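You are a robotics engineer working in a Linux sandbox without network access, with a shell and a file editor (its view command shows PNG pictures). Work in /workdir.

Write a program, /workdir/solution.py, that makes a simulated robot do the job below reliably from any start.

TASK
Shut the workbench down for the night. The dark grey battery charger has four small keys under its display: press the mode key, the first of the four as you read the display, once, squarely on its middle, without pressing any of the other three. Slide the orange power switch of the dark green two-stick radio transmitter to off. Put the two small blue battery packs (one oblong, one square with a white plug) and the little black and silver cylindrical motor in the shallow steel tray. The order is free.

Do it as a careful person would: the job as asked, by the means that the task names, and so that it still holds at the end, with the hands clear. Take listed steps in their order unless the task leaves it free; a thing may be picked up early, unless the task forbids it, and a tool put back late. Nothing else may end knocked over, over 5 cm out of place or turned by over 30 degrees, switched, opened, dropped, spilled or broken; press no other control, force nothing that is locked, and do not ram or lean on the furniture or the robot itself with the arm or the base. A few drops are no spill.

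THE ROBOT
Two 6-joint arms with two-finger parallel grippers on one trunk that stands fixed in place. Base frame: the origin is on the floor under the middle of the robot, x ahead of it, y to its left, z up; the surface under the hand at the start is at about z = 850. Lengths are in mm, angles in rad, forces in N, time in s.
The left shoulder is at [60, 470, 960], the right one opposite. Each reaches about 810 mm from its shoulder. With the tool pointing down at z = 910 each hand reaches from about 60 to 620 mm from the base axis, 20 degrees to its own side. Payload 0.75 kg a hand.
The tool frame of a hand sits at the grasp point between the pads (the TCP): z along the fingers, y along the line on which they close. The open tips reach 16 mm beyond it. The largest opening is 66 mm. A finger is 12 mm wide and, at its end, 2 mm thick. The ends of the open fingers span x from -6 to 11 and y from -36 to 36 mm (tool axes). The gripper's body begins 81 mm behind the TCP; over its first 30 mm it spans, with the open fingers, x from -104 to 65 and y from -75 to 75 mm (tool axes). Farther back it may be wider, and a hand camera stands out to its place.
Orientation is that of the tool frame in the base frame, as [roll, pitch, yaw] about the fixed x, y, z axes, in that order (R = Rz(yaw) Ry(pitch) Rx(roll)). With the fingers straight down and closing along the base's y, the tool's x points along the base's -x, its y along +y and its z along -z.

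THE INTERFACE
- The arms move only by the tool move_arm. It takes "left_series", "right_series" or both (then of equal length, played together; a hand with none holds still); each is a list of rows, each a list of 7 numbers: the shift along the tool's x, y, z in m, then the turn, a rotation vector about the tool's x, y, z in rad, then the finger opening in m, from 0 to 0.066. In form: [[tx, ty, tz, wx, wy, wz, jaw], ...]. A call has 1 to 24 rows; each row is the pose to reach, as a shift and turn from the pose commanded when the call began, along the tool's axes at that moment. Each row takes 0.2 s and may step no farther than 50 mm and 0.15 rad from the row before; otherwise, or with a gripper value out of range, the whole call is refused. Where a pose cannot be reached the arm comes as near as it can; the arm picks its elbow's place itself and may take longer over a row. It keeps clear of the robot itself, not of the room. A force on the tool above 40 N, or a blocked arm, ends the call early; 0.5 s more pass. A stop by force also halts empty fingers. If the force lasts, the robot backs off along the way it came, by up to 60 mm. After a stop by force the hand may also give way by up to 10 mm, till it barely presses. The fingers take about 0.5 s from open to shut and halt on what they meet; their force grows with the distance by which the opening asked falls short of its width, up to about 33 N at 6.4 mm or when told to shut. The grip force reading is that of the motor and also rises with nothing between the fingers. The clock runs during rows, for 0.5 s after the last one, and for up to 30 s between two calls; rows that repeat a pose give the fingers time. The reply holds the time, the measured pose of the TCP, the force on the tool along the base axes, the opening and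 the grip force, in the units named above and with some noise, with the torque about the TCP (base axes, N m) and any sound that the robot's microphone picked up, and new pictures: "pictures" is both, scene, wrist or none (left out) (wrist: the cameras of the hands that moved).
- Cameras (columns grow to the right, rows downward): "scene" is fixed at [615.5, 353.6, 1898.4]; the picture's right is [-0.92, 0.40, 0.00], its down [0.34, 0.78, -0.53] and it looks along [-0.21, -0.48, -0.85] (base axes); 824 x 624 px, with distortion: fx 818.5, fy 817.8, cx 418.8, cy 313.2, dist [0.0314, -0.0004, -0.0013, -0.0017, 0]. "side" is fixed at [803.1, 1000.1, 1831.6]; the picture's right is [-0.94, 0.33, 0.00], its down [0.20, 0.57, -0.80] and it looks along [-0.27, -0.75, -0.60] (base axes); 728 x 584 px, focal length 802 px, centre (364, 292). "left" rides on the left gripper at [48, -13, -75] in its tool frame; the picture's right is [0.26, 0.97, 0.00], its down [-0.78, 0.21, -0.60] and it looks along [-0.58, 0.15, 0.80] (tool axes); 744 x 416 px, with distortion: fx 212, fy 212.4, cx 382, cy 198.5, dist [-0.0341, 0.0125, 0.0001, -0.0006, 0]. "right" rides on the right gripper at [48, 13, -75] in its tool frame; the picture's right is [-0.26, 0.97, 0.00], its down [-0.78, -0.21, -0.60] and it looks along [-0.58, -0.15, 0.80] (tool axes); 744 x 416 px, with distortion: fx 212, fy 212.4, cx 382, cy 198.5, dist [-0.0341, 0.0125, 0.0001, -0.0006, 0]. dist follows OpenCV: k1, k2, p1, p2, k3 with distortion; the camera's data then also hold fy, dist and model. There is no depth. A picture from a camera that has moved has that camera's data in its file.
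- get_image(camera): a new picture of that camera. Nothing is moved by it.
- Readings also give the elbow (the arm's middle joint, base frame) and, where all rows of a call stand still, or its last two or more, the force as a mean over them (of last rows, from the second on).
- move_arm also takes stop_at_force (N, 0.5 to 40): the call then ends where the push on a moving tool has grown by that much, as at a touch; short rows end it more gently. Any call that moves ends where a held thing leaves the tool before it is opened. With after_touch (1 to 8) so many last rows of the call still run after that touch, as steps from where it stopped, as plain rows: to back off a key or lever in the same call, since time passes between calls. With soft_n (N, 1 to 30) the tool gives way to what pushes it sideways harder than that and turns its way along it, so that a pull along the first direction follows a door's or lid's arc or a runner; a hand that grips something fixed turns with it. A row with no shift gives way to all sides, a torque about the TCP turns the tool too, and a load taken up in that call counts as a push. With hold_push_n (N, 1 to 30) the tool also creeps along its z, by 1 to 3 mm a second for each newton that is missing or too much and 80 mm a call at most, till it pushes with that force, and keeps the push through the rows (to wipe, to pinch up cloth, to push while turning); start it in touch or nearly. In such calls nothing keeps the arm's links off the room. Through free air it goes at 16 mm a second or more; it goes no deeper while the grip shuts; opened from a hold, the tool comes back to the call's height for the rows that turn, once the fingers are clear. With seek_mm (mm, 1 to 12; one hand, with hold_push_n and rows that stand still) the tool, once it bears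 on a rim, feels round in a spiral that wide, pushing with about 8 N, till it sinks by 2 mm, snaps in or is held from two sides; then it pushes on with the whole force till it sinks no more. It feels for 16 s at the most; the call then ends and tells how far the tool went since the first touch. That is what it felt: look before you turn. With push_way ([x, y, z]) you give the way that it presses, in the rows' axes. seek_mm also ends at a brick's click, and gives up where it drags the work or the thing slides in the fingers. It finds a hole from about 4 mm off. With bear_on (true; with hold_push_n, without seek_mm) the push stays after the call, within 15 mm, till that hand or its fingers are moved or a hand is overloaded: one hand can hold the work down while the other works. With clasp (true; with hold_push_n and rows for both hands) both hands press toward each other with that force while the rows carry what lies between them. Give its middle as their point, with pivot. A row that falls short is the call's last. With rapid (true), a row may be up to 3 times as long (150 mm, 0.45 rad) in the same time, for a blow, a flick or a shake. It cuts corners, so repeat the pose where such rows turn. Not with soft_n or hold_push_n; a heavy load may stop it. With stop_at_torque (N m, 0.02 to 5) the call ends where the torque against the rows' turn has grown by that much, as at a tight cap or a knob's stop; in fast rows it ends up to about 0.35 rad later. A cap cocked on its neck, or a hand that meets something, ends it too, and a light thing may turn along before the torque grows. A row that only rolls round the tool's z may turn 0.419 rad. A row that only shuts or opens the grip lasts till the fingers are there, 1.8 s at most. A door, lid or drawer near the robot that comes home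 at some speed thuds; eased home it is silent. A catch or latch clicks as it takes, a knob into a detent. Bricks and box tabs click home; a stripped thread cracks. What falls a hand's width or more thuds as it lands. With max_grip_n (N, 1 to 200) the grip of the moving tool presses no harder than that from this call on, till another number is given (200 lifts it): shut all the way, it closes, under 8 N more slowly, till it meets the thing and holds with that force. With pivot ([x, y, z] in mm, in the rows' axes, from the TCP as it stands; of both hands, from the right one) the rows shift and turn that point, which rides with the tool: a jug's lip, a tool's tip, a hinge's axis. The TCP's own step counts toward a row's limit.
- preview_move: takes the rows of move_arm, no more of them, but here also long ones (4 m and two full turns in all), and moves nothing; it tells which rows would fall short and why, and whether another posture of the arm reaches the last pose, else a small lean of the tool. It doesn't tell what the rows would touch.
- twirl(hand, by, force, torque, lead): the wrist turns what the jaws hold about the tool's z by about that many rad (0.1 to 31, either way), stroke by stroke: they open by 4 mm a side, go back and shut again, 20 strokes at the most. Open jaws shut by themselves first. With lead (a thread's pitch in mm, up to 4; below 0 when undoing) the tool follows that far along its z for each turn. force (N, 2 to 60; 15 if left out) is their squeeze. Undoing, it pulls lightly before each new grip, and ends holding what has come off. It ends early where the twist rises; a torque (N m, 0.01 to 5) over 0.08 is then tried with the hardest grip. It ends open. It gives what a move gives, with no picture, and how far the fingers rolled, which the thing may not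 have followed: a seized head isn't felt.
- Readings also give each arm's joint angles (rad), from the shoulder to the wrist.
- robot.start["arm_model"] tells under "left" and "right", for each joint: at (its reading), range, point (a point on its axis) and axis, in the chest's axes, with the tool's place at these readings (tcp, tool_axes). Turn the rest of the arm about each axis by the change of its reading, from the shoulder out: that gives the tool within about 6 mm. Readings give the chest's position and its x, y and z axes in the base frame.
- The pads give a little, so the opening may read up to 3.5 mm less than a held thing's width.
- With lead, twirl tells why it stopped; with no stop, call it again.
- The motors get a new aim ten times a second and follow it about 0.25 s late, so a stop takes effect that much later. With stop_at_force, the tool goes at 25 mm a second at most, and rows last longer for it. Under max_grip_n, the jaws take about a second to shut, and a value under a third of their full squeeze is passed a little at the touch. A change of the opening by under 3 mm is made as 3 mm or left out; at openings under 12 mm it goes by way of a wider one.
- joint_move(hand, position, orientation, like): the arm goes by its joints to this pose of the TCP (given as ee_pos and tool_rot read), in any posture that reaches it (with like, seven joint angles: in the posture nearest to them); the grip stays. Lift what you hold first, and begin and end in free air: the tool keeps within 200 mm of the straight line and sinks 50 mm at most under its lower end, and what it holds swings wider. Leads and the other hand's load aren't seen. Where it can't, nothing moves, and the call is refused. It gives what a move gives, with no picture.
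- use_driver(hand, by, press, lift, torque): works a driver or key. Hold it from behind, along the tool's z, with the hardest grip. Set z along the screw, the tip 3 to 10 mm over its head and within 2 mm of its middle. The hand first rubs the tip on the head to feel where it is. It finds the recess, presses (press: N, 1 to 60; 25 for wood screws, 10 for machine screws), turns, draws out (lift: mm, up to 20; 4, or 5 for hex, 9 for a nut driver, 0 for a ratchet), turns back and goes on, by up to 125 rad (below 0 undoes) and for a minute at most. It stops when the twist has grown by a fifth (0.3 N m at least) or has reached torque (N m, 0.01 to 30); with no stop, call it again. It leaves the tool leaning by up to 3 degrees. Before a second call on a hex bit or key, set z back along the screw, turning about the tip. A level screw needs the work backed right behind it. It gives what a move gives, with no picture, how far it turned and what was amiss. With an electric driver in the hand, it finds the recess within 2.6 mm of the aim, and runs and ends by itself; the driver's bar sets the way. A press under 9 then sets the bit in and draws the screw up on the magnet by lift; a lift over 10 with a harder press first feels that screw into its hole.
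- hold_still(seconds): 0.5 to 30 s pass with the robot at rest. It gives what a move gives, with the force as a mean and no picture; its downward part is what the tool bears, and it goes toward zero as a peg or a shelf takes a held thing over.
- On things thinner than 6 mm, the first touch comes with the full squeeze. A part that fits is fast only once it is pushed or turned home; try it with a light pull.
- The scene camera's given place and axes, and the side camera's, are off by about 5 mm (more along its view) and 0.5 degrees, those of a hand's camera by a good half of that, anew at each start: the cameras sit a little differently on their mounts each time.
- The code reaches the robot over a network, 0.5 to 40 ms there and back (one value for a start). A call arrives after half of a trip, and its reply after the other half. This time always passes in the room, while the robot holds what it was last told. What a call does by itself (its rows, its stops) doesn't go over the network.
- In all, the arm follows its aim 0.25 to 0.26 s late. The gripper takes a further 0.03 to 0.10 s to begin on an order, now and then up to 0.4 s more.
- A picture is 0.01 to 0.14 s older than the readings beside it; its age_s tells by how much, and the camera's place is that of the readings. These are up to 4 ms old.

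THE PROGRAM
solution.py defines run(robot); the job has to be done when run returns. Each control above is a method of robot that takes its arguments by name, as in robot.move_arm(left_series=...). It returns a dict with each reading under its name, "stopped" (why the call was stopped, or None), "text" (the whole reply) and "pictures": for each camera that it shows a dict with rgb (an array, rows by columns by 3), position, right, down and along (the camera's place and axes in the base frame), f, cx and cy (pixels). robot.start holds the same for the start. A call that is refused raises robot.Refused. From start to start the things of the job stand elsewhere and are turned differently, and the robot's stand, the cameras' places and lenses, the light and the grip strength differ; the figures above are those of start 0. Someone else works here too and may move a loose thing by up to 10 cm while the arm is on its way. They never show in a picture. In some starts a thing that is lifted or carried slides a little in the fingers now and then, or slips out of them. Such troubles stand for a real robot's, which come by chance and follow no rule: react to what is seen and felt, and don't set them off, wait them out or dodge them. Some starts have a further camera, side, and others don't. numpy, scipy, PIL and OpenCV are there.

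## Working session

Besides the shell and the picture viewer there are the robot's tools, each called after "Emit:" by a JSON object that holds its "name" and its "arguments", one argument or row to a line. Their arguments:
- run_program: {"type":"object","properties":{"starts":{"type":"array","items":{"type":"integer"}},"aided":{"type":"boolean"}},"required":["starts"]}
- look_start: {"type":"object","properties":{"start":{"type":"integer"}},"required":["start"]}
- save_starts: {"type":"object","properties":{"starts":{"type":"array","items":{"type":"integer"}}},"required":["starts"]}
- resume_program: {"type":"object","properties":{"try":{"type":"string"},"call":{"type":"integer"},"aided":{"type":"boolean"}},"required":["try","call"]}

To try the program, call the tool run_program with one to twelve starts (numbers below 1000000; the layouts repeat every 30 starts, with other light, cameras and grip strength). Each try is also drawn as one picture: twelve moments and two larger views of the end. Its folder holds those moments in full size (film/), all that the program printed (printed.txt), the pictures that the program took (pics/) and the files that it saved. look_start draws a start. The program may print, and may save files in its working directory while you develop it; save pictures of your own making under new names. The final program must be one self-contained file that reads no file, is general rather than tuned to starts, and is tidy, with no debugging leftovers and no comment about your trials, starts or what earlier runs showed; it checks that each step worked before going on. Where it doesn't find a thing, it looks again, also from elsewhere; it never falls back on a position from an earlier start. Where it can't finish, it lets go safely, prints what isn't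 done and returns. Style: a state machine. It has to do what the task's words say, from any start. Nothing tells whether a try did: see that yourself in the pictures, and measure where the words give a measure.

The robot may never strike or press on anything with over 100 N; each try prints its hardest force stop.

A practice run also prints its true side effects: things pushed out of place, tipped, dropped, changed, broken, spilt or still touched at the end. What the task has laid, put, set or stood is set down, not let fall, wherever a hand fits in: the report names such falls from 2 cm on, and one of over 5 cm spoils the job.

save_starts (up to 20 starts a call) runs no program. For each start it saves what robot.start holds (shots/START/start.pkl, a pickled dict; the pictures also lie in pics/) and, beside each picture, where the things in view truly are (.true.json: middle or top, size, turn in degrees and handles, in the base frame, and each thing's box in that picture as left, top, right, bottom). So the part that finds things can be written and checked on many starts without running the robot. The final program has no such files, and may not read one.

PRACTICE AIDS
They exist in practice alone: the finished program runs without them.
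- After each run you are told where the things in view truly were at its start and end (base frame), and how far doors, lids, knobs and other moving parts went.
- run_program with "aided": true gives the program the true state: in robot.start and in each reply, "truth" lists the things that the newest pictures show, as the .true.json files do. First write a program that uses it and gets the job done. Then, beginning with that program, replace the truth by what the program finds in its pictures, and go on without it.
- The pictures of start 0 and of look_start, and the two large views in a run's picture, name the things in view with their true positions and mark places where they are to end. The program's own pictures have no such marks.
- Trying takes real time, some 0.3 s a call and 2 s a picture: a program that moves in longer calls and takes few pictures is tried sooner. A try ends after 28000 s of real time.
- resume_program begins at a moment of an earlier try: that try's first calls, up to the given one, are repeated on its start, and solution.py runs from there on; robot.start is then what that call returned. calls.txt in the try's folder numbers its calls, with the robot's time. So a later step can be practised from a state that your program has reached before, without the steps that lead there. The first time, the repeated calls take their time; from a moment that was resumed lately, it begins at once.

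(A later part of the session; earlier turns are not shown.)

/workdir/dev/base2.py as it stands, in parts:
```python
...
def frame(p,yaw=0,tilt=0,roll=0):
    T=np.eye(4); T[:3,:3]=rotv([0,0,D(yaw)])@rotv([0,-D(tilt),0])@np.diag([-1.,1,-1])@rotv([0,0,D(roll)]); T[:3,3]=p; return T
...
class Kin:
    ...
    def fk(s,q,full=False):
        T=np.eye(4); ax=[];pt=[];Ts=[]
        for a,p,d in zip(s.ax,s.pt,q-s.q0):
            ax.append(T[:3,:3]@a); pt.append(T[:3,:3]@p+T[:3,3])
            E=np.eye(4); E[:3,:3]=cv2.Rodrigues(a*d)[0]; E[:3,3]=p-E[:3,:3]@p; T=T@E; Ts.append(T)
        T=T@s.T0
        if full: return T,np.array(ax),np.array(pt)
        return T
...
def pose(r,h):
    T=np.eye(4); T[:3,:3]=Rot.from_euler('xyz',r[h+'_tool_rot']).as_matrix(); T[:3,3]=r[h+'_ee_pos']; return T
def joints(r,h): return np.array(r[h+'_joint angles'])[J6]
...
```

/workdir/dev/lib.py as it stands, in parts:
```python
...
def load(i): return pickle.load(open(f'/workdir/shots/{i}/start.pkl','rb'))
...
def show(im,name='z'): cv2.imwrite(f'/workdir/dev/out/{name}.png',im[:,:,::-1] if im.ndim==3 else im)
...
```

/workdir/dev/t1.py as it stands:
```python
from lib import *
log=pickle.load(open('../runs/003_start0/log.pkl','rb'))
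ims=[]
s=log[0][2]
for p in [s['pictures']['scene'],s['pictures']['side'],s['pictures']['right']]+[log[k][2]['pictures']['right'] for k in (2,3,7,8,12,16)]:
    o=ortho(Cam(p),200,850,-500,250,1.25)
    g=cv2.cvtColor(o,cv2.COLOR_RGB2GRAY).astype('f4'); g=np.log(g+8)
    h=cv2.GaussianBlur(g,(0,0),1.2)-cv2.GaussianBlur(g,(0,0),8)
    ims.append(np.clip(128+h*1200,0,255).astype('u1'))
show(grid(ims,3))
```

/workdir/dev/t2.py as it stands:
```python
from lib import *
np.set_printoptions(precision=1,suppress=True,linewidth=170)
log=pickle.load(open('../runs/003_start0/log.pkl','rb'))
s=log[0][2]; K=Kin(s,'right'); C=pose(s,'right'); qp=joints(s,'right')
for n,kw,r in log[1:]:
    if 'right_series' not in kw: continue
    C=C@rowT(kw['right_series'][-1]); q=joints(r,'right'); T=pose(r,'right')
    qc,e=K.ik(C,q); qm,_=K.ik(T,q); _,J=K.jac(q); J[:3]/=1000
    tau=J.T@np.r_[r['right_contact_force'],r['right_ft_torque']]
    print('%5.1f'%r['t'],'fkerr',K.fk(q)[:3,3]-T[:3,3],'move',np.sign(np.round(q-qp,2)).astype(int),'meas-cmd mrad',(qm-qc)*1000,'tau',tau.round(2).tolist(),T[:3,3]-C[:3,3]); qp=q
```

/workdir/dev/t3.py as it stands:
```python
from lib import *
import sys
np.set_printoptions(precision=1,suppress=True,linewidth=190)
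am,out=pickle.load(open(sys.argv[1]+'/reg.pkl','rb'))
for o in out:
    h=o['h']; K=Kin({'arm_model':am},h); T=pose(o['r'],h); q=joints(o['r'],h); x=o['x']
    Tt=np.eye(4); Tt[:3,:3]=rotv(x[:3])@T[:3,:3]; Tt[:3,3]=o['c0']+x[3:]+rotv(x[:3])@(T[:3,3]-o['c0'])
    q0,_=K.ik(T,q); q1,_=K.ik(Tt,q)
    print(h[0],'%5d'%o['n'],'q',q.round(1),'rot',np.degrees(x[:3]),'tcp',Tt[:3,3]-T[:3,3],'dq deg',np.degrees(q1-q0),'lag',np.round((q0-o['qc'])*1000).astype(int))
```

View /workdir/start0/pics/000_scene.png

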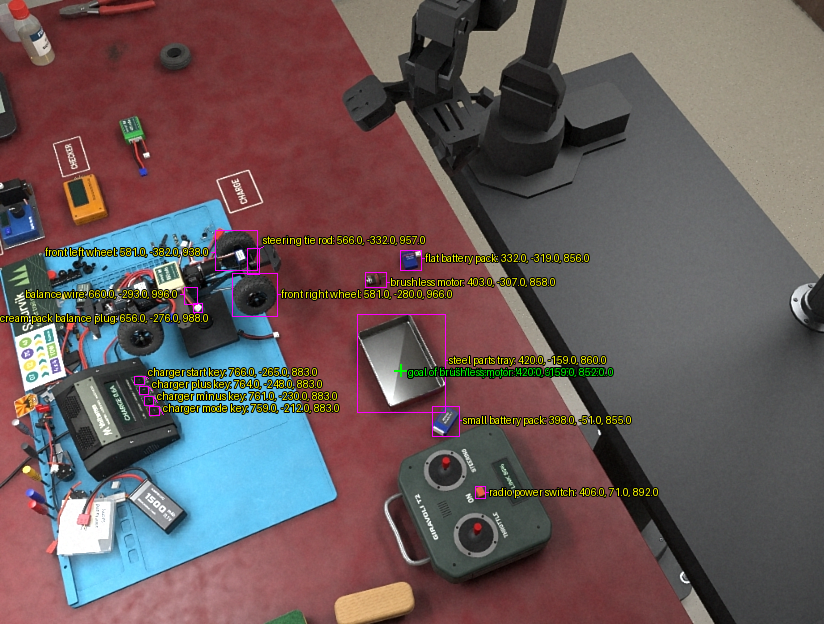

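```bash
cd /workdir; ls runs/003_start0/pics | grep png | tr '\n' ' '; cat dev/sheet.py; cat runs/003_start0/calls.txt | head -50 | cut -c1-150; python3 -c "
import json
for t in json.load(open('shots/0/pics/000_scene.true.json'))['things']: print(t)
"
```

```text
000_left.png 000_right.png 000_scene.png 000_side.png 002_right.png 003_right.png 004_right.png 006_right.png 007_right.png 008_right.png 010_right.png 011_right.png 013_right.png 014_right.png 015_right.png 017_right.png 018_right.png 019_right.png 021_right.png 022_right.png 023_right.png 025_right.png 026_right.png 027_scene.png 028_side.png 029_right.png 030_right.png 031_right.png import sys,cv2,numpy as np,glob,os
# usage: sheet.py cols scale files...
cols=int(sys.argv[1]); sc=float(sys.argv[2]); ims=[]
for f in sys.argv[3:]:
    a=cv2.imread(f); a=cv2.resize(a,None,fx=sc,fy=sc,interpolation=cv2.INTER_AREA if sc<1 else cv2.INTER_CUBIC)
    cv2.putText(a,'/'.join(f.split('/')[-3::2]) if 'pics' in f else os.path.basename(f),(5,15),0,0.5,(0,255,255),1); ims.append(a)
H=max(a.shape[0] for a in ims);W=max(a.shape[1] for a in ims)
ims=[np.pad(a,((0,H-a.shape[0]),(0,W-a.shape[1]),(0,0))) for a in ims]
while len(ims)%cols: ims.append(ims[0]*0)
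cv2.imwrite('/workdir/dev/out/z.png',np.vstack([np.hstack(ims[i:i+cols]) for i in range(0,len(ims),cols)]))
1 1.4 s move_arm
2 2.5 s move_arm
3 3.8 s move_arm
4 5.1 s move_arm
5 6.5 s move_arm
6 8.4 s move_arm
7 10.3 s move_arm
8 12.2 s move_arm
9 16.4 s move_arm
10 18.7 s move_arm
11 21.0 s move_arm
12 24.7 s move_arm
13 26.9 s move_arm
14 28.0 s move_arm
15 31.1 s move_arm
16 33.6 s move_arm
17 35.1 s move_arm
18 36.9 s move_arm
19 38.2 s move_arm
20 39.1 s move_arm
21 39.1 s get_image
22 39.1 s get_image
23 40.9 s move_arm
24 42.6 s move_arm
25 43.8 s move_arm
{'name': 'charger mode key', 'centre': [759.0, -212.0, 883.0], 'handles': [[758.0, -212.0, 885.0]], 'moves': 'slides', 'axis': [0.43, 0.06, -0.9], 'now': -0.0, 'shut_open': [0.0, 1.0], 'box': [149, 406, 159, 415]}
{'name': 'radio power switch', 'centre': [406.0, 71.0, 892.0], 'handles': [[406.0, 71.0, 894.0]], 'moves': 'slides', 'axis': [1.0, 0.0, 0.0], 'now': 10.0, 'shut_open': [0.0, 10.0], 'box': [475, 486, 485, 498]}
{'name': 'flat battery pack', 'centre': [332.0, -319.0, 856.0], 'size': [30.0, 31.0, 13.0], 'yaw': 83.0, 'tilt': 0, 'foot_top_z': [850.0, 863.0], 'box': [400, 250, 421, 270]}
{'name': 'steel parts tray', 'top': [420.0, -159.0, 852.0], 'size': [108.0, 66.0], 'yaw': -90.0}
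{'name': 'small battery pack', 'centre': [398.0, -51.0, 855.0], 'size': [38.0, 23.0, 10.0], 'yaw': -146.0, 'tilt': 0, 'foot_top_z': [850.0, 860.0], 'box': [432, 406, 459, 436]}
{'name': 'brushless motor', 'centre': [403.0, -307.0, 858.0], 'size': [16.0, 21.0, 15.0], 'yaw': 85.0, 'tilt': 1, 'foot_top_z': [850.0, 865.0], 'box': [365, 272, 386, 287]}
{'name': 'charger minus key', 'centre': [761.0, -230.0, 883.0], 'handles': [[760.0, -230.0, 885.0]], 'moves': 'slides', 'axis': [0.43, 0.06, -0.9], 'now': -0.0, 'shut_open': [0.0, 1.0], 'box': [144, 396, 153, 405]}
{'name': 'charger plus key', 'centre': [764.0, -248.0, 883.0], 'handles': [[763.0, -248.0, 885.0]], 'moves': 'slides', 'axis': [0.43, 0.06, -0.9], 'now': -0.0, 'shut_open': [0.0, 1.0], 'box': [139, 386, 148, 394]}
{'name': 'charger start key', 'centre': [766.0, -265.0, 883.0], 'handles': [[766.0, -266.0, 885.0]], 'moves': 'slides', 'axis': [0.43, 0.06, -0.9], 'now': -0.0, 'shut_open': [0.0, 1.0], 'box': [134, 376, 144, 384]}
{'name': 'steering tie rod', 'centre': [566.0, -332.0, 957.0], 'moves': 'turns', 'axis': [0.0, -0.26, 0.97], 'pivot': [566.0, -368.0, 948.0], 'now': -0.0, 'shut_open': [0.0, 30.0], 'box': [247, 248, 259, 274]}
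{'name': 'front right wheel', 'centre': [581.0, -280.0, 966.0], 'moves': 'turns', 'axis': [0.0, -0.97, -0.26], 'pivot': [581.0, -280.0, 966.0], 'now': -0.0, 'shut_open': [0.0, 360.0], 'box': [232, 273, 277, 316]}
{'name': 'steel parts tray', 'centre': [420.0, -159.0, 860.0], 'size': [130.0, 85.0, 20.0], 'yaw': -90.0, 'tilt': 0, 'foot_top_z': [850.0, 870.0], 'box': [357, 314, 445, 412]}
{'name': 'front left wheel', 'centre': [581.0, -382.0, 938.0], 'moves': 'turns', 'axis': [0.0, -0.97, -0.26], 'pivot': [581.0, -382.0, 938.0], 'now': -0.0, 'shut_open': [0.0, 360.0], 'box': [215, 230, 257, 270]}
{'name': 'pickup body shell', 'centre': [689.0, 455.0, 888.0], 'size': [104.0, 250.0, 77.0], 'yaw': -90.0, 'tilt': 0, 'foot_top_z': [850.0, 927.0]}
{'name': 'cream pack balance plug', 'centre': [656.0, -276.0, 988.0], 'size': [4.0, 9.0, 8.0], 'yaw': -35.0, 'tilt': 44, 'foot_top_z': [983.0, 993.0], 'box': [193, 303, 202, 312]}
{'name': 'balance wire', 'centre': [660.0, -293.0, 996.0], 'corners': [[663.0, -309.0, 996.0], [656.0, -279.0, 990.0], [656.0, -279.0, 990.0], [663.0, -309.0, 996.0]], 'top_z': 998.0, 'box': [184, 287, 197, 304]}
```

```bash
cd /workdir; python3 dev/sheet.py 2 1.0 runs/003_start0/pics/023_right.png runs/003_start0/pics/025_right.png runs/003_start0/pics/026_right.png runs/003_start0/pics/031_right.png
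```

```text
(no output)
```

View /workdir/dev/out/z.png

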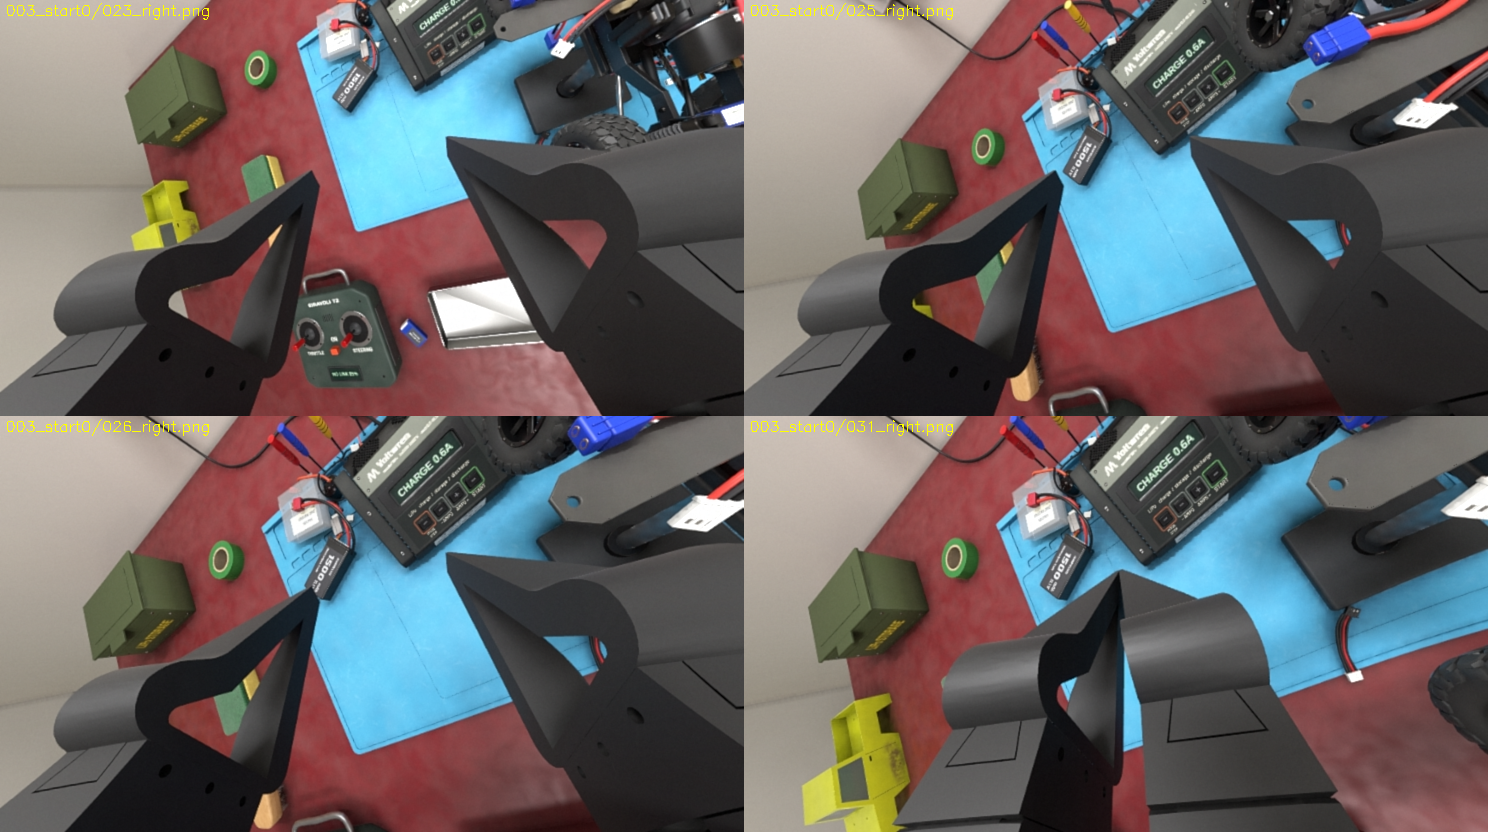

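```bash
cd /workdir/dev; mkdir -p old; mv ex1.py ex2.py t1.py t2.py t3.py base.py camerr.py summ*.py mont.py old/; cat > k1.py <<'EOF'
from lib import *
np.set_printoptions(precision=3,suppress=True,linewidth=190)
s=load(3)
for h in ('right','left'):
    for k,v in s['arm_model'][h].items(): print(h,k,np.array(v).tolist())
print(s['arm_model'].keys(), s['chest position'], s['chest axes'])
print(set((tuple(load(i)['chest position']),tuple(np.ravel(load(i)['chest axes']))) for i in range(40)))
log=pickle.load(open('../runs/005_start3/log.pkl','rb'))
print(log[5][2]['text'])
EOF
python3 k1.py
```

```text
right at [-0.7463, -0.26791, 0.0, 1.68058, -0.00262, 1.7579, -0.74665]
right range [[-3.05433, 3.05433], [-1.81514, 1.22173], [0.0, 0.0], [0.03491, 3.10669], [-3.05433, 3.05433], [-1.8326, 2.19911], [-3.05433, 3.05433]]
right point [[60.0, -470.0, -48.1], [60.0, -470.0, 0.0], [60.0, -470.0, 0.0], [43.9, -455.1, 305.1], [188.9, -589.2, 336.5], [261.4, -656.2, 352.3], [259.0, -654.4, 247.6]]
right axis [[0.0, 0.0, 1.0], [0.6789, 0.7342, 0.0], [0.0, 0.0, 0.0], [0.6789, 0.7342, 0.0], [0.725, -0.6705, 0.1573], [0.6793, 0.7339, -0.0026], [-0.0231, 0.0178, -0.9996]]
right slides [False, False, False, False, False, False, False]
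right tcp [256.8, -652.7, 152.6]
right tool_axes [[-0.9998, 0.0007, 0.0223], [0.0011, 0.9998, 0.0178], [-0.0223, 0.0178, -0.9996]]
left at [1.03969, 0.15708, 0.0, 1.16745, 0.00052, 1.82893, 1.03707]
left range [[-3.05433, 3.05433], [-1.81514, 1.22173], [0.0, 0.0], [0.03491, 3.10669], [-3.05433, 3.05433], [-1.8326, 2.19911], [-3.05433, 3.05433]]
left point [[60.0, 470.0, -48.0], [60.0, 470.0, 0.0], [60.0, 470.0, 0.0], [113.6, 378.8, 287.0], [211.8, 211.5, 335.7], [260.9, 127.9, 360.1], [260.2, 129.0, 255.4]]
left axis [[0.0, 0.0, -1.0], [0.8623, 0.5064, 0.0], [0.0, 0.0, 0.0], [0.8623, 0.5064, 0.0], [-0.4912, 0.8363, -0.2437], [0.8623, 0.5063, -0.0005], [0.0065, -0.0101, 0.9999]]
left slides [False, False, False, False, False, False, False]
left tcp [259.7, 129.9, 160.4]
left tool_axes [[-1.0, 0.002, 0.0057], [0.0021, 0.9999, 0.0101], [-0.0057, 0.0101, -0.9999]]
dict_keys(['left', 'right']) [-0.1, -0.1, 960.0] [[1.0, 0.0, 0.0], [0.0, 1.0, 0.0], [0.0, 0.0, 1.0]]
{((-0.1, -0.0, 960.0), (np.float64(1.0), np.float64(0.0), np.float64(0.0), np.float64(0.0), np.float64(1.0), np.float64(0.0), np.float64(0.0), np.float64(0.0), np.float64(1.0))), ((0.0, -0.1, 960.0), (np.float64(1.0), np.float64(0.0), np.float64(0.0), np.float64(0.0), np.float64(1.0), np.float64(0.0), np.float64(0.0), np.float64(0.0), np.float64(1.0))), ((-0.1, 0.1, 959.8), (np.float64(1.0), np.float64(0.0), np.float64(0.0), np.float64(0.0), np.float64(1.0), np.float64(0.0), np.float64(0.0), np.float64(0.0), np.float64(1.0))), ((-0.1, 0.1, 960.0), (np.float64(1.0), np.float64(0.0), np.float64(0.0), np.float64(0.0), np.float64(1.0), np.float64(0.0), np.float64(0.0), np.float64(0.0), np.float64(1.0))), ((0.1, 0.1, 959.9), (np.float64(1.0), np.float64(0.0), np.float64(0.0), np.float64(0.0), np.float64(1.0), np.float64(0.0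), np.float64(0.0), np.float64(0.0), np.float64(1.0))), ((-0.2, -0.1, 959.8), (np.float64(1.0), np.float64(0.0), np.float64(0.0), np.float64(0.0), np.float64(1.0), np.float64(0.0), np.float64(0.0), np.float64(0.0), np.float64(1.0))), ((0.1, 0.2, 960.1), (np.float64(1.0), np.float64(-0.0002), np.float64(0.0), np.float64(0.0002), np.float64(1.0), np.float64(0.0), np.float64(0.0), np.float64(0.0), np.float64(1.0))), ((0.2, -0.0, 959.8), (np.float64(1.0), np.float64(0.0), np.float64(0.0), np.float64(0.0), np.float64(1.0), np.float64(0.0), np.float64(0.0), np.float64(0.0), np.float64(1.0))), ((-0.0, 0.0, 960.0), (np.float64(1.0), np.float64(0.0), np.float64(0.0), np.float64(0.0), np.float64(1.0), np.float64(0.0), np.float64(0.0), np.float64(0.0), np.float64(1.0))), ((0.0, 0.0, 960.0), (np.float64(1.0), np.float64(-0.0002), np.float64(0.0), np.float64(0.0002), np.float64(1.0), np.float64(0.0), np.float64(0.0), np.float64(0.0), np.float64(1.0))), ((-0.0, 0.1, 959.9), (np.float64(1.0), np.float64(-0.0002), np.float64(0.0), np.float64(0.0002), np.float64(1.0), np.float64(0.0), np.float64(0.0), np.float64(0.0), np.float64(1.0))), ((0.1, 0.1, 959.8), (np.float64(1.0), np.float64(0.0), np.float64(0.0), np.float64(0.0), np.float64(1.0), np.float64(0.0), np.float64(0.0), np.float64(0.0), np.float64(1.0))), ((0.0, 0.3, 960.1), (np.float64(1.0), np.float64(0.0), np.float64(0.0), np.float64(0.0), np.float64(1.0), np.float64(0.0), np.float64(0.0), np.float64(0.0), np.float64(1.0))), ((0.3, 0.0, 959.8), (np.float64(1.0), np.float64(-0.0002), np.float64(0.0), np.float64(0.0002), np.float64(1.0), np.float64(0.0), np.float64(0.0), np.float64(0.0), np.float64(1.0))), ((-0.2, 0.2, 959.8), (np.float64(1.0), np.float64(0.0), np.float64(0.0), np.float64(0.0), np.float64(1.0), np.float64(0.0), np.float64(0.0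), np.float64(0.0), np.float64(1.0))), ((0.2, 0.1, 960.0), (np.float64(1.0), np.float64(-0.0002), np.float64(0.0), np.float64(0.0002), np.float64(1.0), np.float64(0.0), np.float64(0.0), np.float64(0.0), np.float64(1.0))), ((0.0, 0.1, 960.2), (np.float64(1.0), np.float64(0.0), np.float64(0.0), np.float64(0.0), np.float64(1.0), np.float64(0.0), np.float64(0.0), np.float64(0.0), np.float64(1.0))), ((0.1, 0.1, 960.0), (np.float64(1.0), np.float64(0.0), np.float64(0.0), np.float64(0.0), np.float64(1.0), np.float64(0.0), np.float64(0.0), np.float64(0.0), np.float64(1.0))), ((0.1, 0.1, 960.0), (np.float64(1.0), np.float64(-0.0002), np.float64(0.0), np.float64(0.0002), np.float64(1.0), np.float64(0.0), np.float64(0.0), np.float64(0.0), np.float64(1.0))), ((0.2, -0.1, 959.9), (np.float64(1.0), np.float64(0.0), np.float64(0.0), np.float64(0.0), np.float64(1.0), np.float64(0.0), np.float64(0.0), np.float64(0.0), np.float64(1.0))), ((0.1, 0.0, 960.1), (np.float64(1.0), np.float64(0.0), np.float64(0.0), np.float64(0.0), np.float64(1.0), np.float64(0.0), np.float64(0.0), np.float64(0.0), np.float64(1.0))), ((0.1, -0.0, 960.1), (np.float64(1.0), np.float64(-0.0002), np.float64(0.0), np.float64(0.0002), np.float64(1.0), np.float64(0.0), np.float64(0.0), np.float64(0.0), np.float64(1.0))), ((-0.0, -0.1, 960.2), (np.float64(1.0), np.float64(-0.0002), np.float64(0.0), np.float64(0.0002), np.float64(1.0), np.float64(0.0), np.float64(0.0), np.float64(0.0), np.float64(1.0))), ((-0.2, 0.0, 960.0), (np.float64(1.0), np.float64(0.0), np.float64(0.0), np.float64(0.0), np.float64(1.0), np.float64(0.0), np.float64(0.0), np.float64(0.0), np.float64(1.0))), ((-0.2, 0.0, 960.0), (np.float64(1.0), np.float64(-0.0002), np.float64(0.0), np.float64(0.0002), np.float64(1.0), np.float64(0.0), np.float64(0.0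), np.float64(0.0), np.float64(1.0))), ((-0.1, 0.1, 960.1), (np.float64(1.0), np.float64(0.0), np.float64(0.0), np.float64(0.0), np.float64(1.0), np.float64(0.0), np.float64(0.0), np.float64(0.0), np.float64(1.0))), ((0.1, -0.1, 960.0), (np.float64(1.0), np.float64(0.0), np.float64(0.0), np.float64(0.0), np.float64(1.0), np.float64(0.0), np.float64(0.0), np.float64(0.0), np.float64(1.0))), ((0.1, -0.1, 960.0), (np.float64(1.0), np.float64(-0.0002), np.float64(0.0), np.float64(0.0002), np.float64(1.0), np.float64(0.0), np.float64(0.0), np.float64(0.0), np.float64(1.0))), ((-0.1, 0.0, 959.8), (np.float64(1.0), np.float64(-0.0002), np.float64(0.0), np.float64(0.0002), np.float64(1.0), np.float64(0.0), np.float64(0.0), np.float64(0.0), np.float64(1.0))), ((-0.0, 0.1, 960.0), (np.float64(1.0), np.float64(-0.0002), np.float64(0.0), np.float64(0.0002), np.float64(1.0), np.float64(0.0), np.float64(0.0), np.float64(0.0), np.float64(1.0))), ((-0.2, -0.2, 960.0), (np.float64(1.0), np.float64(0.0), np.float64(0.0), np.float64(0.0), np.float64(1.0), np.float64(0.0), np.float64(0.0), np.float64(0.0), np.float64(1.0))), ((0.1, 0.0, 960.2), (np.float64(1.0), np.float64(0.0), np.float64(0.0), np.float64(0.0), np.float64(1.0), np.float64(0.0), np.float64(0.0), np.float64(0.0), np.float64(1.0))), ((-0.1, -0.1, 960.0), (np.float64(1.0), np.float64(0.0), np.float64(0.0), np.float64(0.0), np.float64(1.0), np.float64(0.0), np.float64(0.0), np.float64(0.0), np.float64(1.0))), ((-0.0, -0.1, 960.1), (np.float64(1.0), np.float64(-0.0002), np.float64(0.0), np.float64(0.0002), np.float64(1.0), np.float64(0.0), np.float64(0.0), np.float64(0.0), np.float64(1.0))), ((0.1, -0.1, 959.8), (np.float64(1.0), np.float64(0.0), np.float64(0.0), np.float64(0.0), np.float64(1.0), np.float64(0.0), np.float64(0.0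), np.float64(0.0), np.float64(1.0)))}
t: 10.0
left_ee_pos: [302.1, 471.5, 1146.1]
left_tool_rot: [-3.124, -0.014, -3.138]
left_contact_force: [9.5, -1.2, 5.3]
left_ft_torque: [0.05, -0.21, 0.03]
left_opening: 65.9
left_grip_force: 0.0
left_joint angles: [-0.019, -0.339, 0.0, 1.63, 0.017, 1.866, -0.012]
left_elbow: [16.3, 469.2, 1263.0]
right_ee_pos: [308.9, -317.4, 1069.2]
right_tool_rot: [-3.128, -0.032, -2.594]
right_contact_force: [-0.7, 0.9, -9.6]
right_ft_torque: [0.23, -0.27, 0.05]
right_opening: 65.9
right_grip_force: 0.0
right_joint angles: [0.559, -0.201, 0.0, 1.763, -0.014, 1.613, 0.01]
right_elbow: [58.9, -471.0, 1266.0]
right joints allow a turn about the tool's z of: [2.967, -2.967]
chest position: [-0.1, -0.1, 960.0]
chest axes: [[1.0, 0.0, 0.0], [0.0, 1.0, 0.0], [0.0, 0.0, 1.0]]
```

```bash
cd /workdir/dev; cat > p1_geom.py <<'EOF'
"""Shuts the workbench down: packs and motor into the tray, transmitter off, charger mode key pressed.

Lengths are in mm and angles in rad, in the base frame. The arms are soft and their readings are some degrees
off, so the program first calibrates them on the bench top's mottling and then works from the hand cameras.
"""
from dataclasses import dataclass

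import cv2
import numpy as np
from scipy import ndimage
from scipy.optimize import least_squares, minimize
from scipy.spatial.transform import Rotation

BENCH_Z = 850.0
UP = np.array([0.0, 0.0, 1.0])
OPEN = 66.0
TIP = 16.0
deg = np.radians


class Trouble(Exception):
    """A step did not work out."""


# ---------------------------------------------------------------------------------------------- geometry

def turn(axis, angle):
    """Rotation matrices about x, y or z (axis 0, 1, 2), for any array of angles."""
    angle = np.asarray(angle, float)
    a, b = (axis + 1) % 3, (axis + 2) % 3
    R = np.zeros(angle.shape + (3, 3))
    R[..., axis, axis] = 1
    R[..., a, a] = R[..., b, b] = np.cos(angle)
    R[..., b, a], R[..., a, b] = np.sin(angle), -np.sin(angle)
    return R


def flipped(R):
    return np.swapaxes(R, -1, -2)


def unit(v):
    return v / np.linalg.norm(v, axis=-1, keepdims=True)


def wrap(angle, period=2 * np.pi):
    return (angle + period / 2) % period - period / 2


def squared_up(axes):
    """The rotation matrix whose columns are nearest to the three given axes."""
    u, _, vt = np.linalg.svd(np.array(axes, float).T)
    return u @ vt


def combinations(*values):
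    return [v.ravel() for v in np.meshgrid(*values, indexing="ij")]


def tool_frame(heading, lean, roll):
    """Tool axes that lean from straight down toward a heading, and are then rolled about the fingers."""
    return turn(2, heading) @ turn(1, np.pi - np.asarray(lean)) @ turn(2, roll)


def box_surface(middle, size, pitch=14.0):
    grid = np.stack(combinations(*[np.linspace(-s / 2, s / 2, int(s / pitch) + 2) for s in size]), 1)
    return grid[np.isclose(np.abs(grid), np.array(size) / 2).any(1)] + middle


class Chain:
    """Kinematics of one arm: waist, shoulder, elbow and a roll-pitch-roll wrist, zero when stretched along x."""

    def __init__(self, model, chest):
        used = [0, 1, 3, 4, 5, 6]
        points = np.array(model["point"])[used] + chest
        tcp = np.array(model["tcp"]) + chest
        self.shoulder = points[1]
        self.upper, self.fore, self.hand = np.linalg.norm(np.diff([*points[[1, 2, 4]], tcp], axis=0), axis=1)
        angles = self.inverse(squared_up(model["tool_axes"]), tcp)
        sense = np.sign((self.joint_axes(angles)[0] * np.array(model["axis"])[used]).sum(1))
        ends = angles + sense * (np.array(model["range"])[used].T - np.array(model["at"])[used])
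        self.low, self.high = ends.min(0), ends.max(0)

    def links(self, q):
        """Elbow, wrist, tool axes and TCP."""
        upper = turn(2, q[..., 0]) @ turn(1, q[..., 1])
        fore = upper @ turn(1, q[..., 2])
        R = fore @ turn(0, q[..., 3]) @ turn(1, q[..., 4]) @ turn(0, q[..., 5]) @ turn(1, np.pi / 2)
        elbow = self.shoulder + self.upper * upper[..., 0]
        wrist = elbow + self.fore * fore[..., 0]
        return elbow, wrist, R, wrist + self.hand * R[..., 2]

    def forward(self, q):
        return self.links(q)[2:]

    def inverse(self, R, tcp):
        """Joint angles with the elbow up; NaN where the pose is out of reach."""
        d = tcp - self.hand * R[..., 2] - self.shoulder
        cosine = ((d ** 2).sum(-1) - self.upper ** 2 - self.fore ** 2) / (2 * self.upper * self.fore)
        bend = np.arccos(np.where(np.abs(cosine) <= 1, cosine, np.nan))
        waist = np.arctan2(d[..., 1], d[..., 0])
        pitch = (-np.arctan2(d[..., 2], np.hypot(d[..., 0], d[..., 1]))
                 - np.arctan2(self.fore * np.sin(bend), self.upper + self.fore * np.cos(bend)))
        M = flipped(turn(2, waist) @ turn(1, pitch + bend)) @ R @ turn(1, -np.pi / 2)
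        return np.stack([waist, pitch, bend, np.arctan2(M[..., 1, 0], -M[..., 2, 0]),
                         np.arccos(np.clip(M[..., 0, 0], -1, 1)), np.arctan2(M[..., 0, 1], M[..., 0, 2])], -1)

    def joint_axes(self, q):
        """Each joint's axis, and a point on it."""
        elbow, wrist, R, _ = self.links(q)
        side = turn(2, q[0])[:, 1]
        across = (turn(2, q[0]) @ turn(1, q[1] + q[2]) @ turn(0, q[3]))[:, 1]
        axes = np.array([UP, side, side, unit(wrist - elbow), across, R[:, 2]])
        return axes, np.array([self.shoulder, self.shoulder, elbow, wrist, wrist, wrist])

    def levers(self, q, point):
        """How a point that rides on the hand moves with each joint (6 x 3)."""
        axes, origins = self.joint_axes(q)
        return np.cross(axes, point - origins)
EOF
cat > k2.py <<'EOF'
exec(open('p1_geom.py').read())
import pickle, lib
np.set_printoptions(precision=2,suppress=True,linewidth=190)
DATA={}
for st in (8,3,4,13):
    log=pickle.load(open(f'../runs/005_start{st}/log.pkl','rb')); s0=log[0][2]
    for h in ('right','left'):
        C=Chain(s0['arm_model'][h],np.array([0,0,960.])); K=lib.Kin(s0,h); rows=[]
        for n,kw,r,qc in log[1:]:
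            if h+'_series' not in kw: continue
            T=lib.pose(r,h); q=C.inverse(T[:3,:3],T[:3,3]); Tc=K.fk(qc); c=C.inverse(Tc[:3,:3],Tc[:3,3])
            R,p=C.forward(q); assert np.abs(p-T[:3,3]).max()<1e-6 and np.abs(R-T[:3,:3]).max()<1e-6
            tau=C.levers(q,p)@np.array(r[h+'_contact_force'])/1000+C.joint_axes(q)[0]@np.array(r[h+'_ft_torque'])
            rows.append((q,c,tau,lib.joints(r,h),kw[h+'_series'][-1]==kw[h+'_series'][-2] if len(kw[h+'_series'])>1 else False))
        q,c,tau,jr,rest=[np.array(a) for a in zip(*rows)]; DATA[st,h]=(q,c,rest,C)
        sg=np.sign([np.corrcoef(q[:,j],jr[:,j])[0,1] for j in range(6)])
        print(st,h,'len',np.array([C.upper,C.fore,C.hand]),'joint match mrad',(q-sg*jr).std(0)*1000, C.low,C.high) if st==8 else 0
        ks=[]
        for j in range(6):
            A=np.c_[(q-c)[rest,j],np.ones(rest.sum())]; x,*_=np.linalg.lstsq(A,tau[rest,j],rcond=None); ks.append((x[0],(A@x-tau[rest,j]).std()/tau[rest,j].std()))
        print('  k',np.array(ks).T.tolist().__repr__()[:0],np.array(ks)[:,0],np.array(ks)[:,1])
pickle.dump({k:v[:3] for k,v in DATA.items()},open('out/lag.pkl','wb'))
q,c,rest,C=DATA[3,'right']
for i in range(1,len(q)): print(int(rest[i]),(q[i]-c[i])*1000,np.round((c[i]-q[i-1])*1000).astype(int))
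EOF
python3 k2.py
```

```text
8 right len [305.86 300.   199.71] joint match mrad [0.72 0.66 1.02 0.94 1.32 1.14] [-3.05 -3.19 -0.16 -3.05 -1.83 -3.05] [ 3.05 -0.15  2.91  3.05  2.2   3.06]
  k  [ 19.23  25.48 285.     2.21  52.33   4.36] [0.96 0.98 0.73 1.   0.99 0.74]
8 left len [305.9  299.92 199.72] joint match mrad [0.99 0.89 0.99 0.9  1.09 1.05] [-3.05 -3.19 -0.16 -3.05 -1.83 -3.05] [ 3.05 -0.15  2.91  3.06  2.2   3.05]
  k  [  6.59 -39.7  466.76  14.03 -35.3    0.25] [1.   0.83 0.55 0.95 1.   1.  ]
  k  [  28.31   -2.72  424.88   -8.7  -200.25    2.69] [0.93 1.   0.39 0.99 0.94 0.93]
  k  [  12.35  -40.5   476.97    0.5  -318.58    5.58] [0.98 0.95 0.56 1.   0.83 0.66]
  k  [  90.74  -48.89  443.99    7.26 -182.01    4.39] [0.84 0.83 0.42 0.99 0.94 0.81]
  k  [  57.1   -28.42  478.77    7.64 -511.13    7.93] [0.85 0.94 0.36 1.   0.82 0.59]
  k  [ 25.25 -20.12 294.52  -8.2  -71.39   2.43] [0.87 0.98 0.63 0.99 0.98 0.89]
  k  [-11.53 -26.71 173.01   7.8   10.66   1.11] [0.99 0.97 0.89 0.96 1.   0.98]
1 [  2.69  -1.24  -4.23 -11.81   5.51   4.35] [   0   24  228   12 -270   -6]
1 [ 13.9   22.22  -2.15 -13.56   1.07  10.86] [-122 -211  170   12   41   -4]
1 [ 15.8   23.87  12.97 -13.23  -4.69  10.89] [ -17  -44 -177   14  200  -11]
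0 [ -3.23   0.09  24.19 -11.58  -1.25   3.26] [ 349  699 -604   13 -127  -11]
1 [  1.4   43.12  -9.48 -11.59   1.78  -1.9 ] [ -12 -443  456   12  -36  520]
1 [  5.49   0.01  14.19 -14.5    4.43   4.61] [-221  163 -101   12  -97    2]
1 [ -0.68  -0.64  17.07 -12.32  -3.24  -3.29] [ 244   37 -237   15  181  519]
1 [  8.62  34.23  -2.72 -14.04  -4.92  -0.75] [-445 -214   79   12  121  527]
1 [ -3.6   33.35  -9.15 -19.57   8.63  13.16] [ 153 -190  720   14 -994    1]
1 [ -1.26   1.8   11.83 -13.55  -4.23   3.61] [  60  184 -420   20  639  510]
1 [ -2.15  -1.46  21.96 -13.96  -7.75  -2.48] [ 125  343 -531   14  179  520]
1 [ -0.3   34.49  -1.66 -19.92   4.42  15.95] [  81 -420  711   14 -566 -521]
1 [  5.04   3.69   6.55 -14.62  -2.87   7.53] [ -329    34  -370    20   561 -1063]
1 [  0.84  43.25  -7.74 -17.32   6.39  13.07] [ 261  -78  284   15 -475 -531]
1 [  0.55   2.18  15.77 -19.54  -0.98  16.56] [  61   86  -78   17  -50 -537]
1 [  8.62   1.61  12.34 -13.79   0.13   6.56] [-179  116 -299   20  427  -17]
0 [  6.69  30.86  -8.77 -23.37   5.25  17.43] [ -26 -631  808   14 -627 -530]
0 [ -0.9    9.86   6.67 -16.35   4.11  10.15] [ 257  596 -784   23  335 -541]
1 [  0.23  34.72 -11.86 -12.77   6.76   5.15] [-422 -193  318   16  116 -534]
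1 [  3.45  33.43   6.96 -17.43   3.92   6.65] [  94 -192 -227   13  128   -5]
1 [  9.93  31.49  -6.98 -13.71  -3.99  15.82] [  34 -210  160   17  267 -530]
1 [ 17.22  27.03   1.91 -25.61  -1.84  27.48] [ -78  -71  108   14 -493 -539]
1 [ -0.09   0.24  -5.28 -15.85   5.8   -2.7 ] [  20   74  232   26 -158  496]
1 [  7.29  -1.9   13.65 -14.55  -7.82   4.88] [-138  220 -275   16  317 1050]
1 [  4.87  34.     8.02 -13.29   2.07   6.54] [ 126 -116 -242   15  354 1042]
1 [  8.09  32.66   5.88 -13.17   3.59   9.75] [ -5 -34  -8  13  -2  -7]
1 [  8.37  31.56   5.14 -13.26   3.42   8.03] [ -8 -33  -6  13  -4 -10]
1 [  8.78  30.2    5.02 -13.26   2.9    8.44] [ -8 -32  -5  13  -3  -8]
1 [  9.4   29.69   4.6  -13.25   2.84   9.07] [ -9 -30  -5  13  -3  -8]
1 [ 8.23 18.19 -6.63 -8.95 -1.54  0.04] [-645 -332   60   13  236   -9]
```

```bash
cd /workdir/dev; cat > c1.py <<'EOF'
from lib import *
np.set_printoptions(precision=2,suppress=True,linewidth=190)
ims=[];S=[]
for i in range(40):
    s=load(i)
    for h in ('right','left'):
        rgb=s['pictures'][h]['rgb']; f=cv2.GaussianBlur(rgb.astype('f4'),(0,0),1)+4
        a=np.log(f[...,0]/f[...,1]); b=np.log(f[...,2]/f[...,1]); m=(a>0.2)&(a-b>0.15)&(b>-0.2)&(f[...,0]>40)
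        m=cv2.erode(m.astype('u1'),np.ones((9,9)))>0
        fing=f[380:410,20:200].reshape(-1,3).mean(0)
        if m.sum()>3000: S.append([i,*np.percentile(a[m],[2,50,98]),*np.percentile(b[m],[2,50,98]),*np.percentile(f[...,0][m],[2,50,98]),np.log(fing[0]/fing[1]),np.log(fing[2]/fing[1]),(rgb.astype('f4')+4-f)[...,1][m].std()])
S=np.array(S); print(len(S)); print('min',S.min(0)); print('med',np.median(S,0)); print('max',S.max(0))
for k in (2,5,8,12):
    for j in (S[:,k].argmin(),S[:,k].argmax()): print(k,S[j])
ims=[cv2.resize(load(int(S[j,0]))['pictures']['right']['rgb'],None,fx=.5,fy=.5,interpolation=cv2.INTER_AREA) for k in (2,5,8,12) for j in (S[:,k].argmin(),S[:,k].argmax())]
show(grid(ims,4))
print({k:v for k,v in load(3)['pictures']['right'].items() if k!='rgb'})
EOF
python3 c1.py
```

```text
80
min [  0.     0.25   0.62   0.81  -0.14  -0.08  -0.06  44.82 106.93 132.34  -0.01  -0.17   0.68]
med [ 19.5    0.44   0.74   0.91  -0.05  -0.02   0.01  98.07 134.09 157.16   0.06  -0.08   1.29]
max [ 39.     0.54   0.79   0.97   0.     0.03   0.07 134.83 176.2  213.53   0.14  -0.01   4.17]
2 [ 34.     0.39   0.62   0.83  -0.05  -0.02   0.    84.24 114.29 150.16   0.05  -0.09   0.68]
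2 [ 13.     0.28   0.79   0.97  -0.14  -0.06  -0.03  93.76 141.63 158.38   0.11  -0.12   1.48]
5 [ 32.     0.42   0.65   0.88  -0.11  -0.08  -0.06  80.04 108.91 142.16   0.1   -0.17   0.78]
5 [  9.     0.44   0.74   0.91   0.     0.03   0.07 104.6  125.33 143.6    0.05  -0.01   3.24]
8 [  2.     0.41   0.66   0.83  -0.05  -0.02   0.01  83.8  106.93 135.41   0.06  -0.09   1.31]
8 [ 36.     0.46   0.7    0.87  -0.04  -0.01   0.02 134.83 176.2  213.53   0.03  -0.06   1.07]
12 [ 34.     0.39   0.62   0.83  -0.05  -0.02   0.    84.24 114.29 150.16   0.05  -0.09   0.68]
12 [ 19.     0.44   0.76   0.94  -0.09  -0.06  -0.02 111.5  143.45 163.92   0.08  -0.11   4.17]
{'position': array([ 209.4, -641.5, 1188.3]), 'right': array([0.26, 0.97, 0.01]), 'down': array([ 0.79, -0.22,  0.58]), 'along': array([ 0.56, -0.14, -0.82]), 'f': 212.0, 'cx': 382.0, 'cy': 198.5, 'fy': 212.4, 'dist': array([-0.03,  0.01,  0.  , -0.  ,  0.  ]), 'model': 'radial', 'age_s': 0.021}
```

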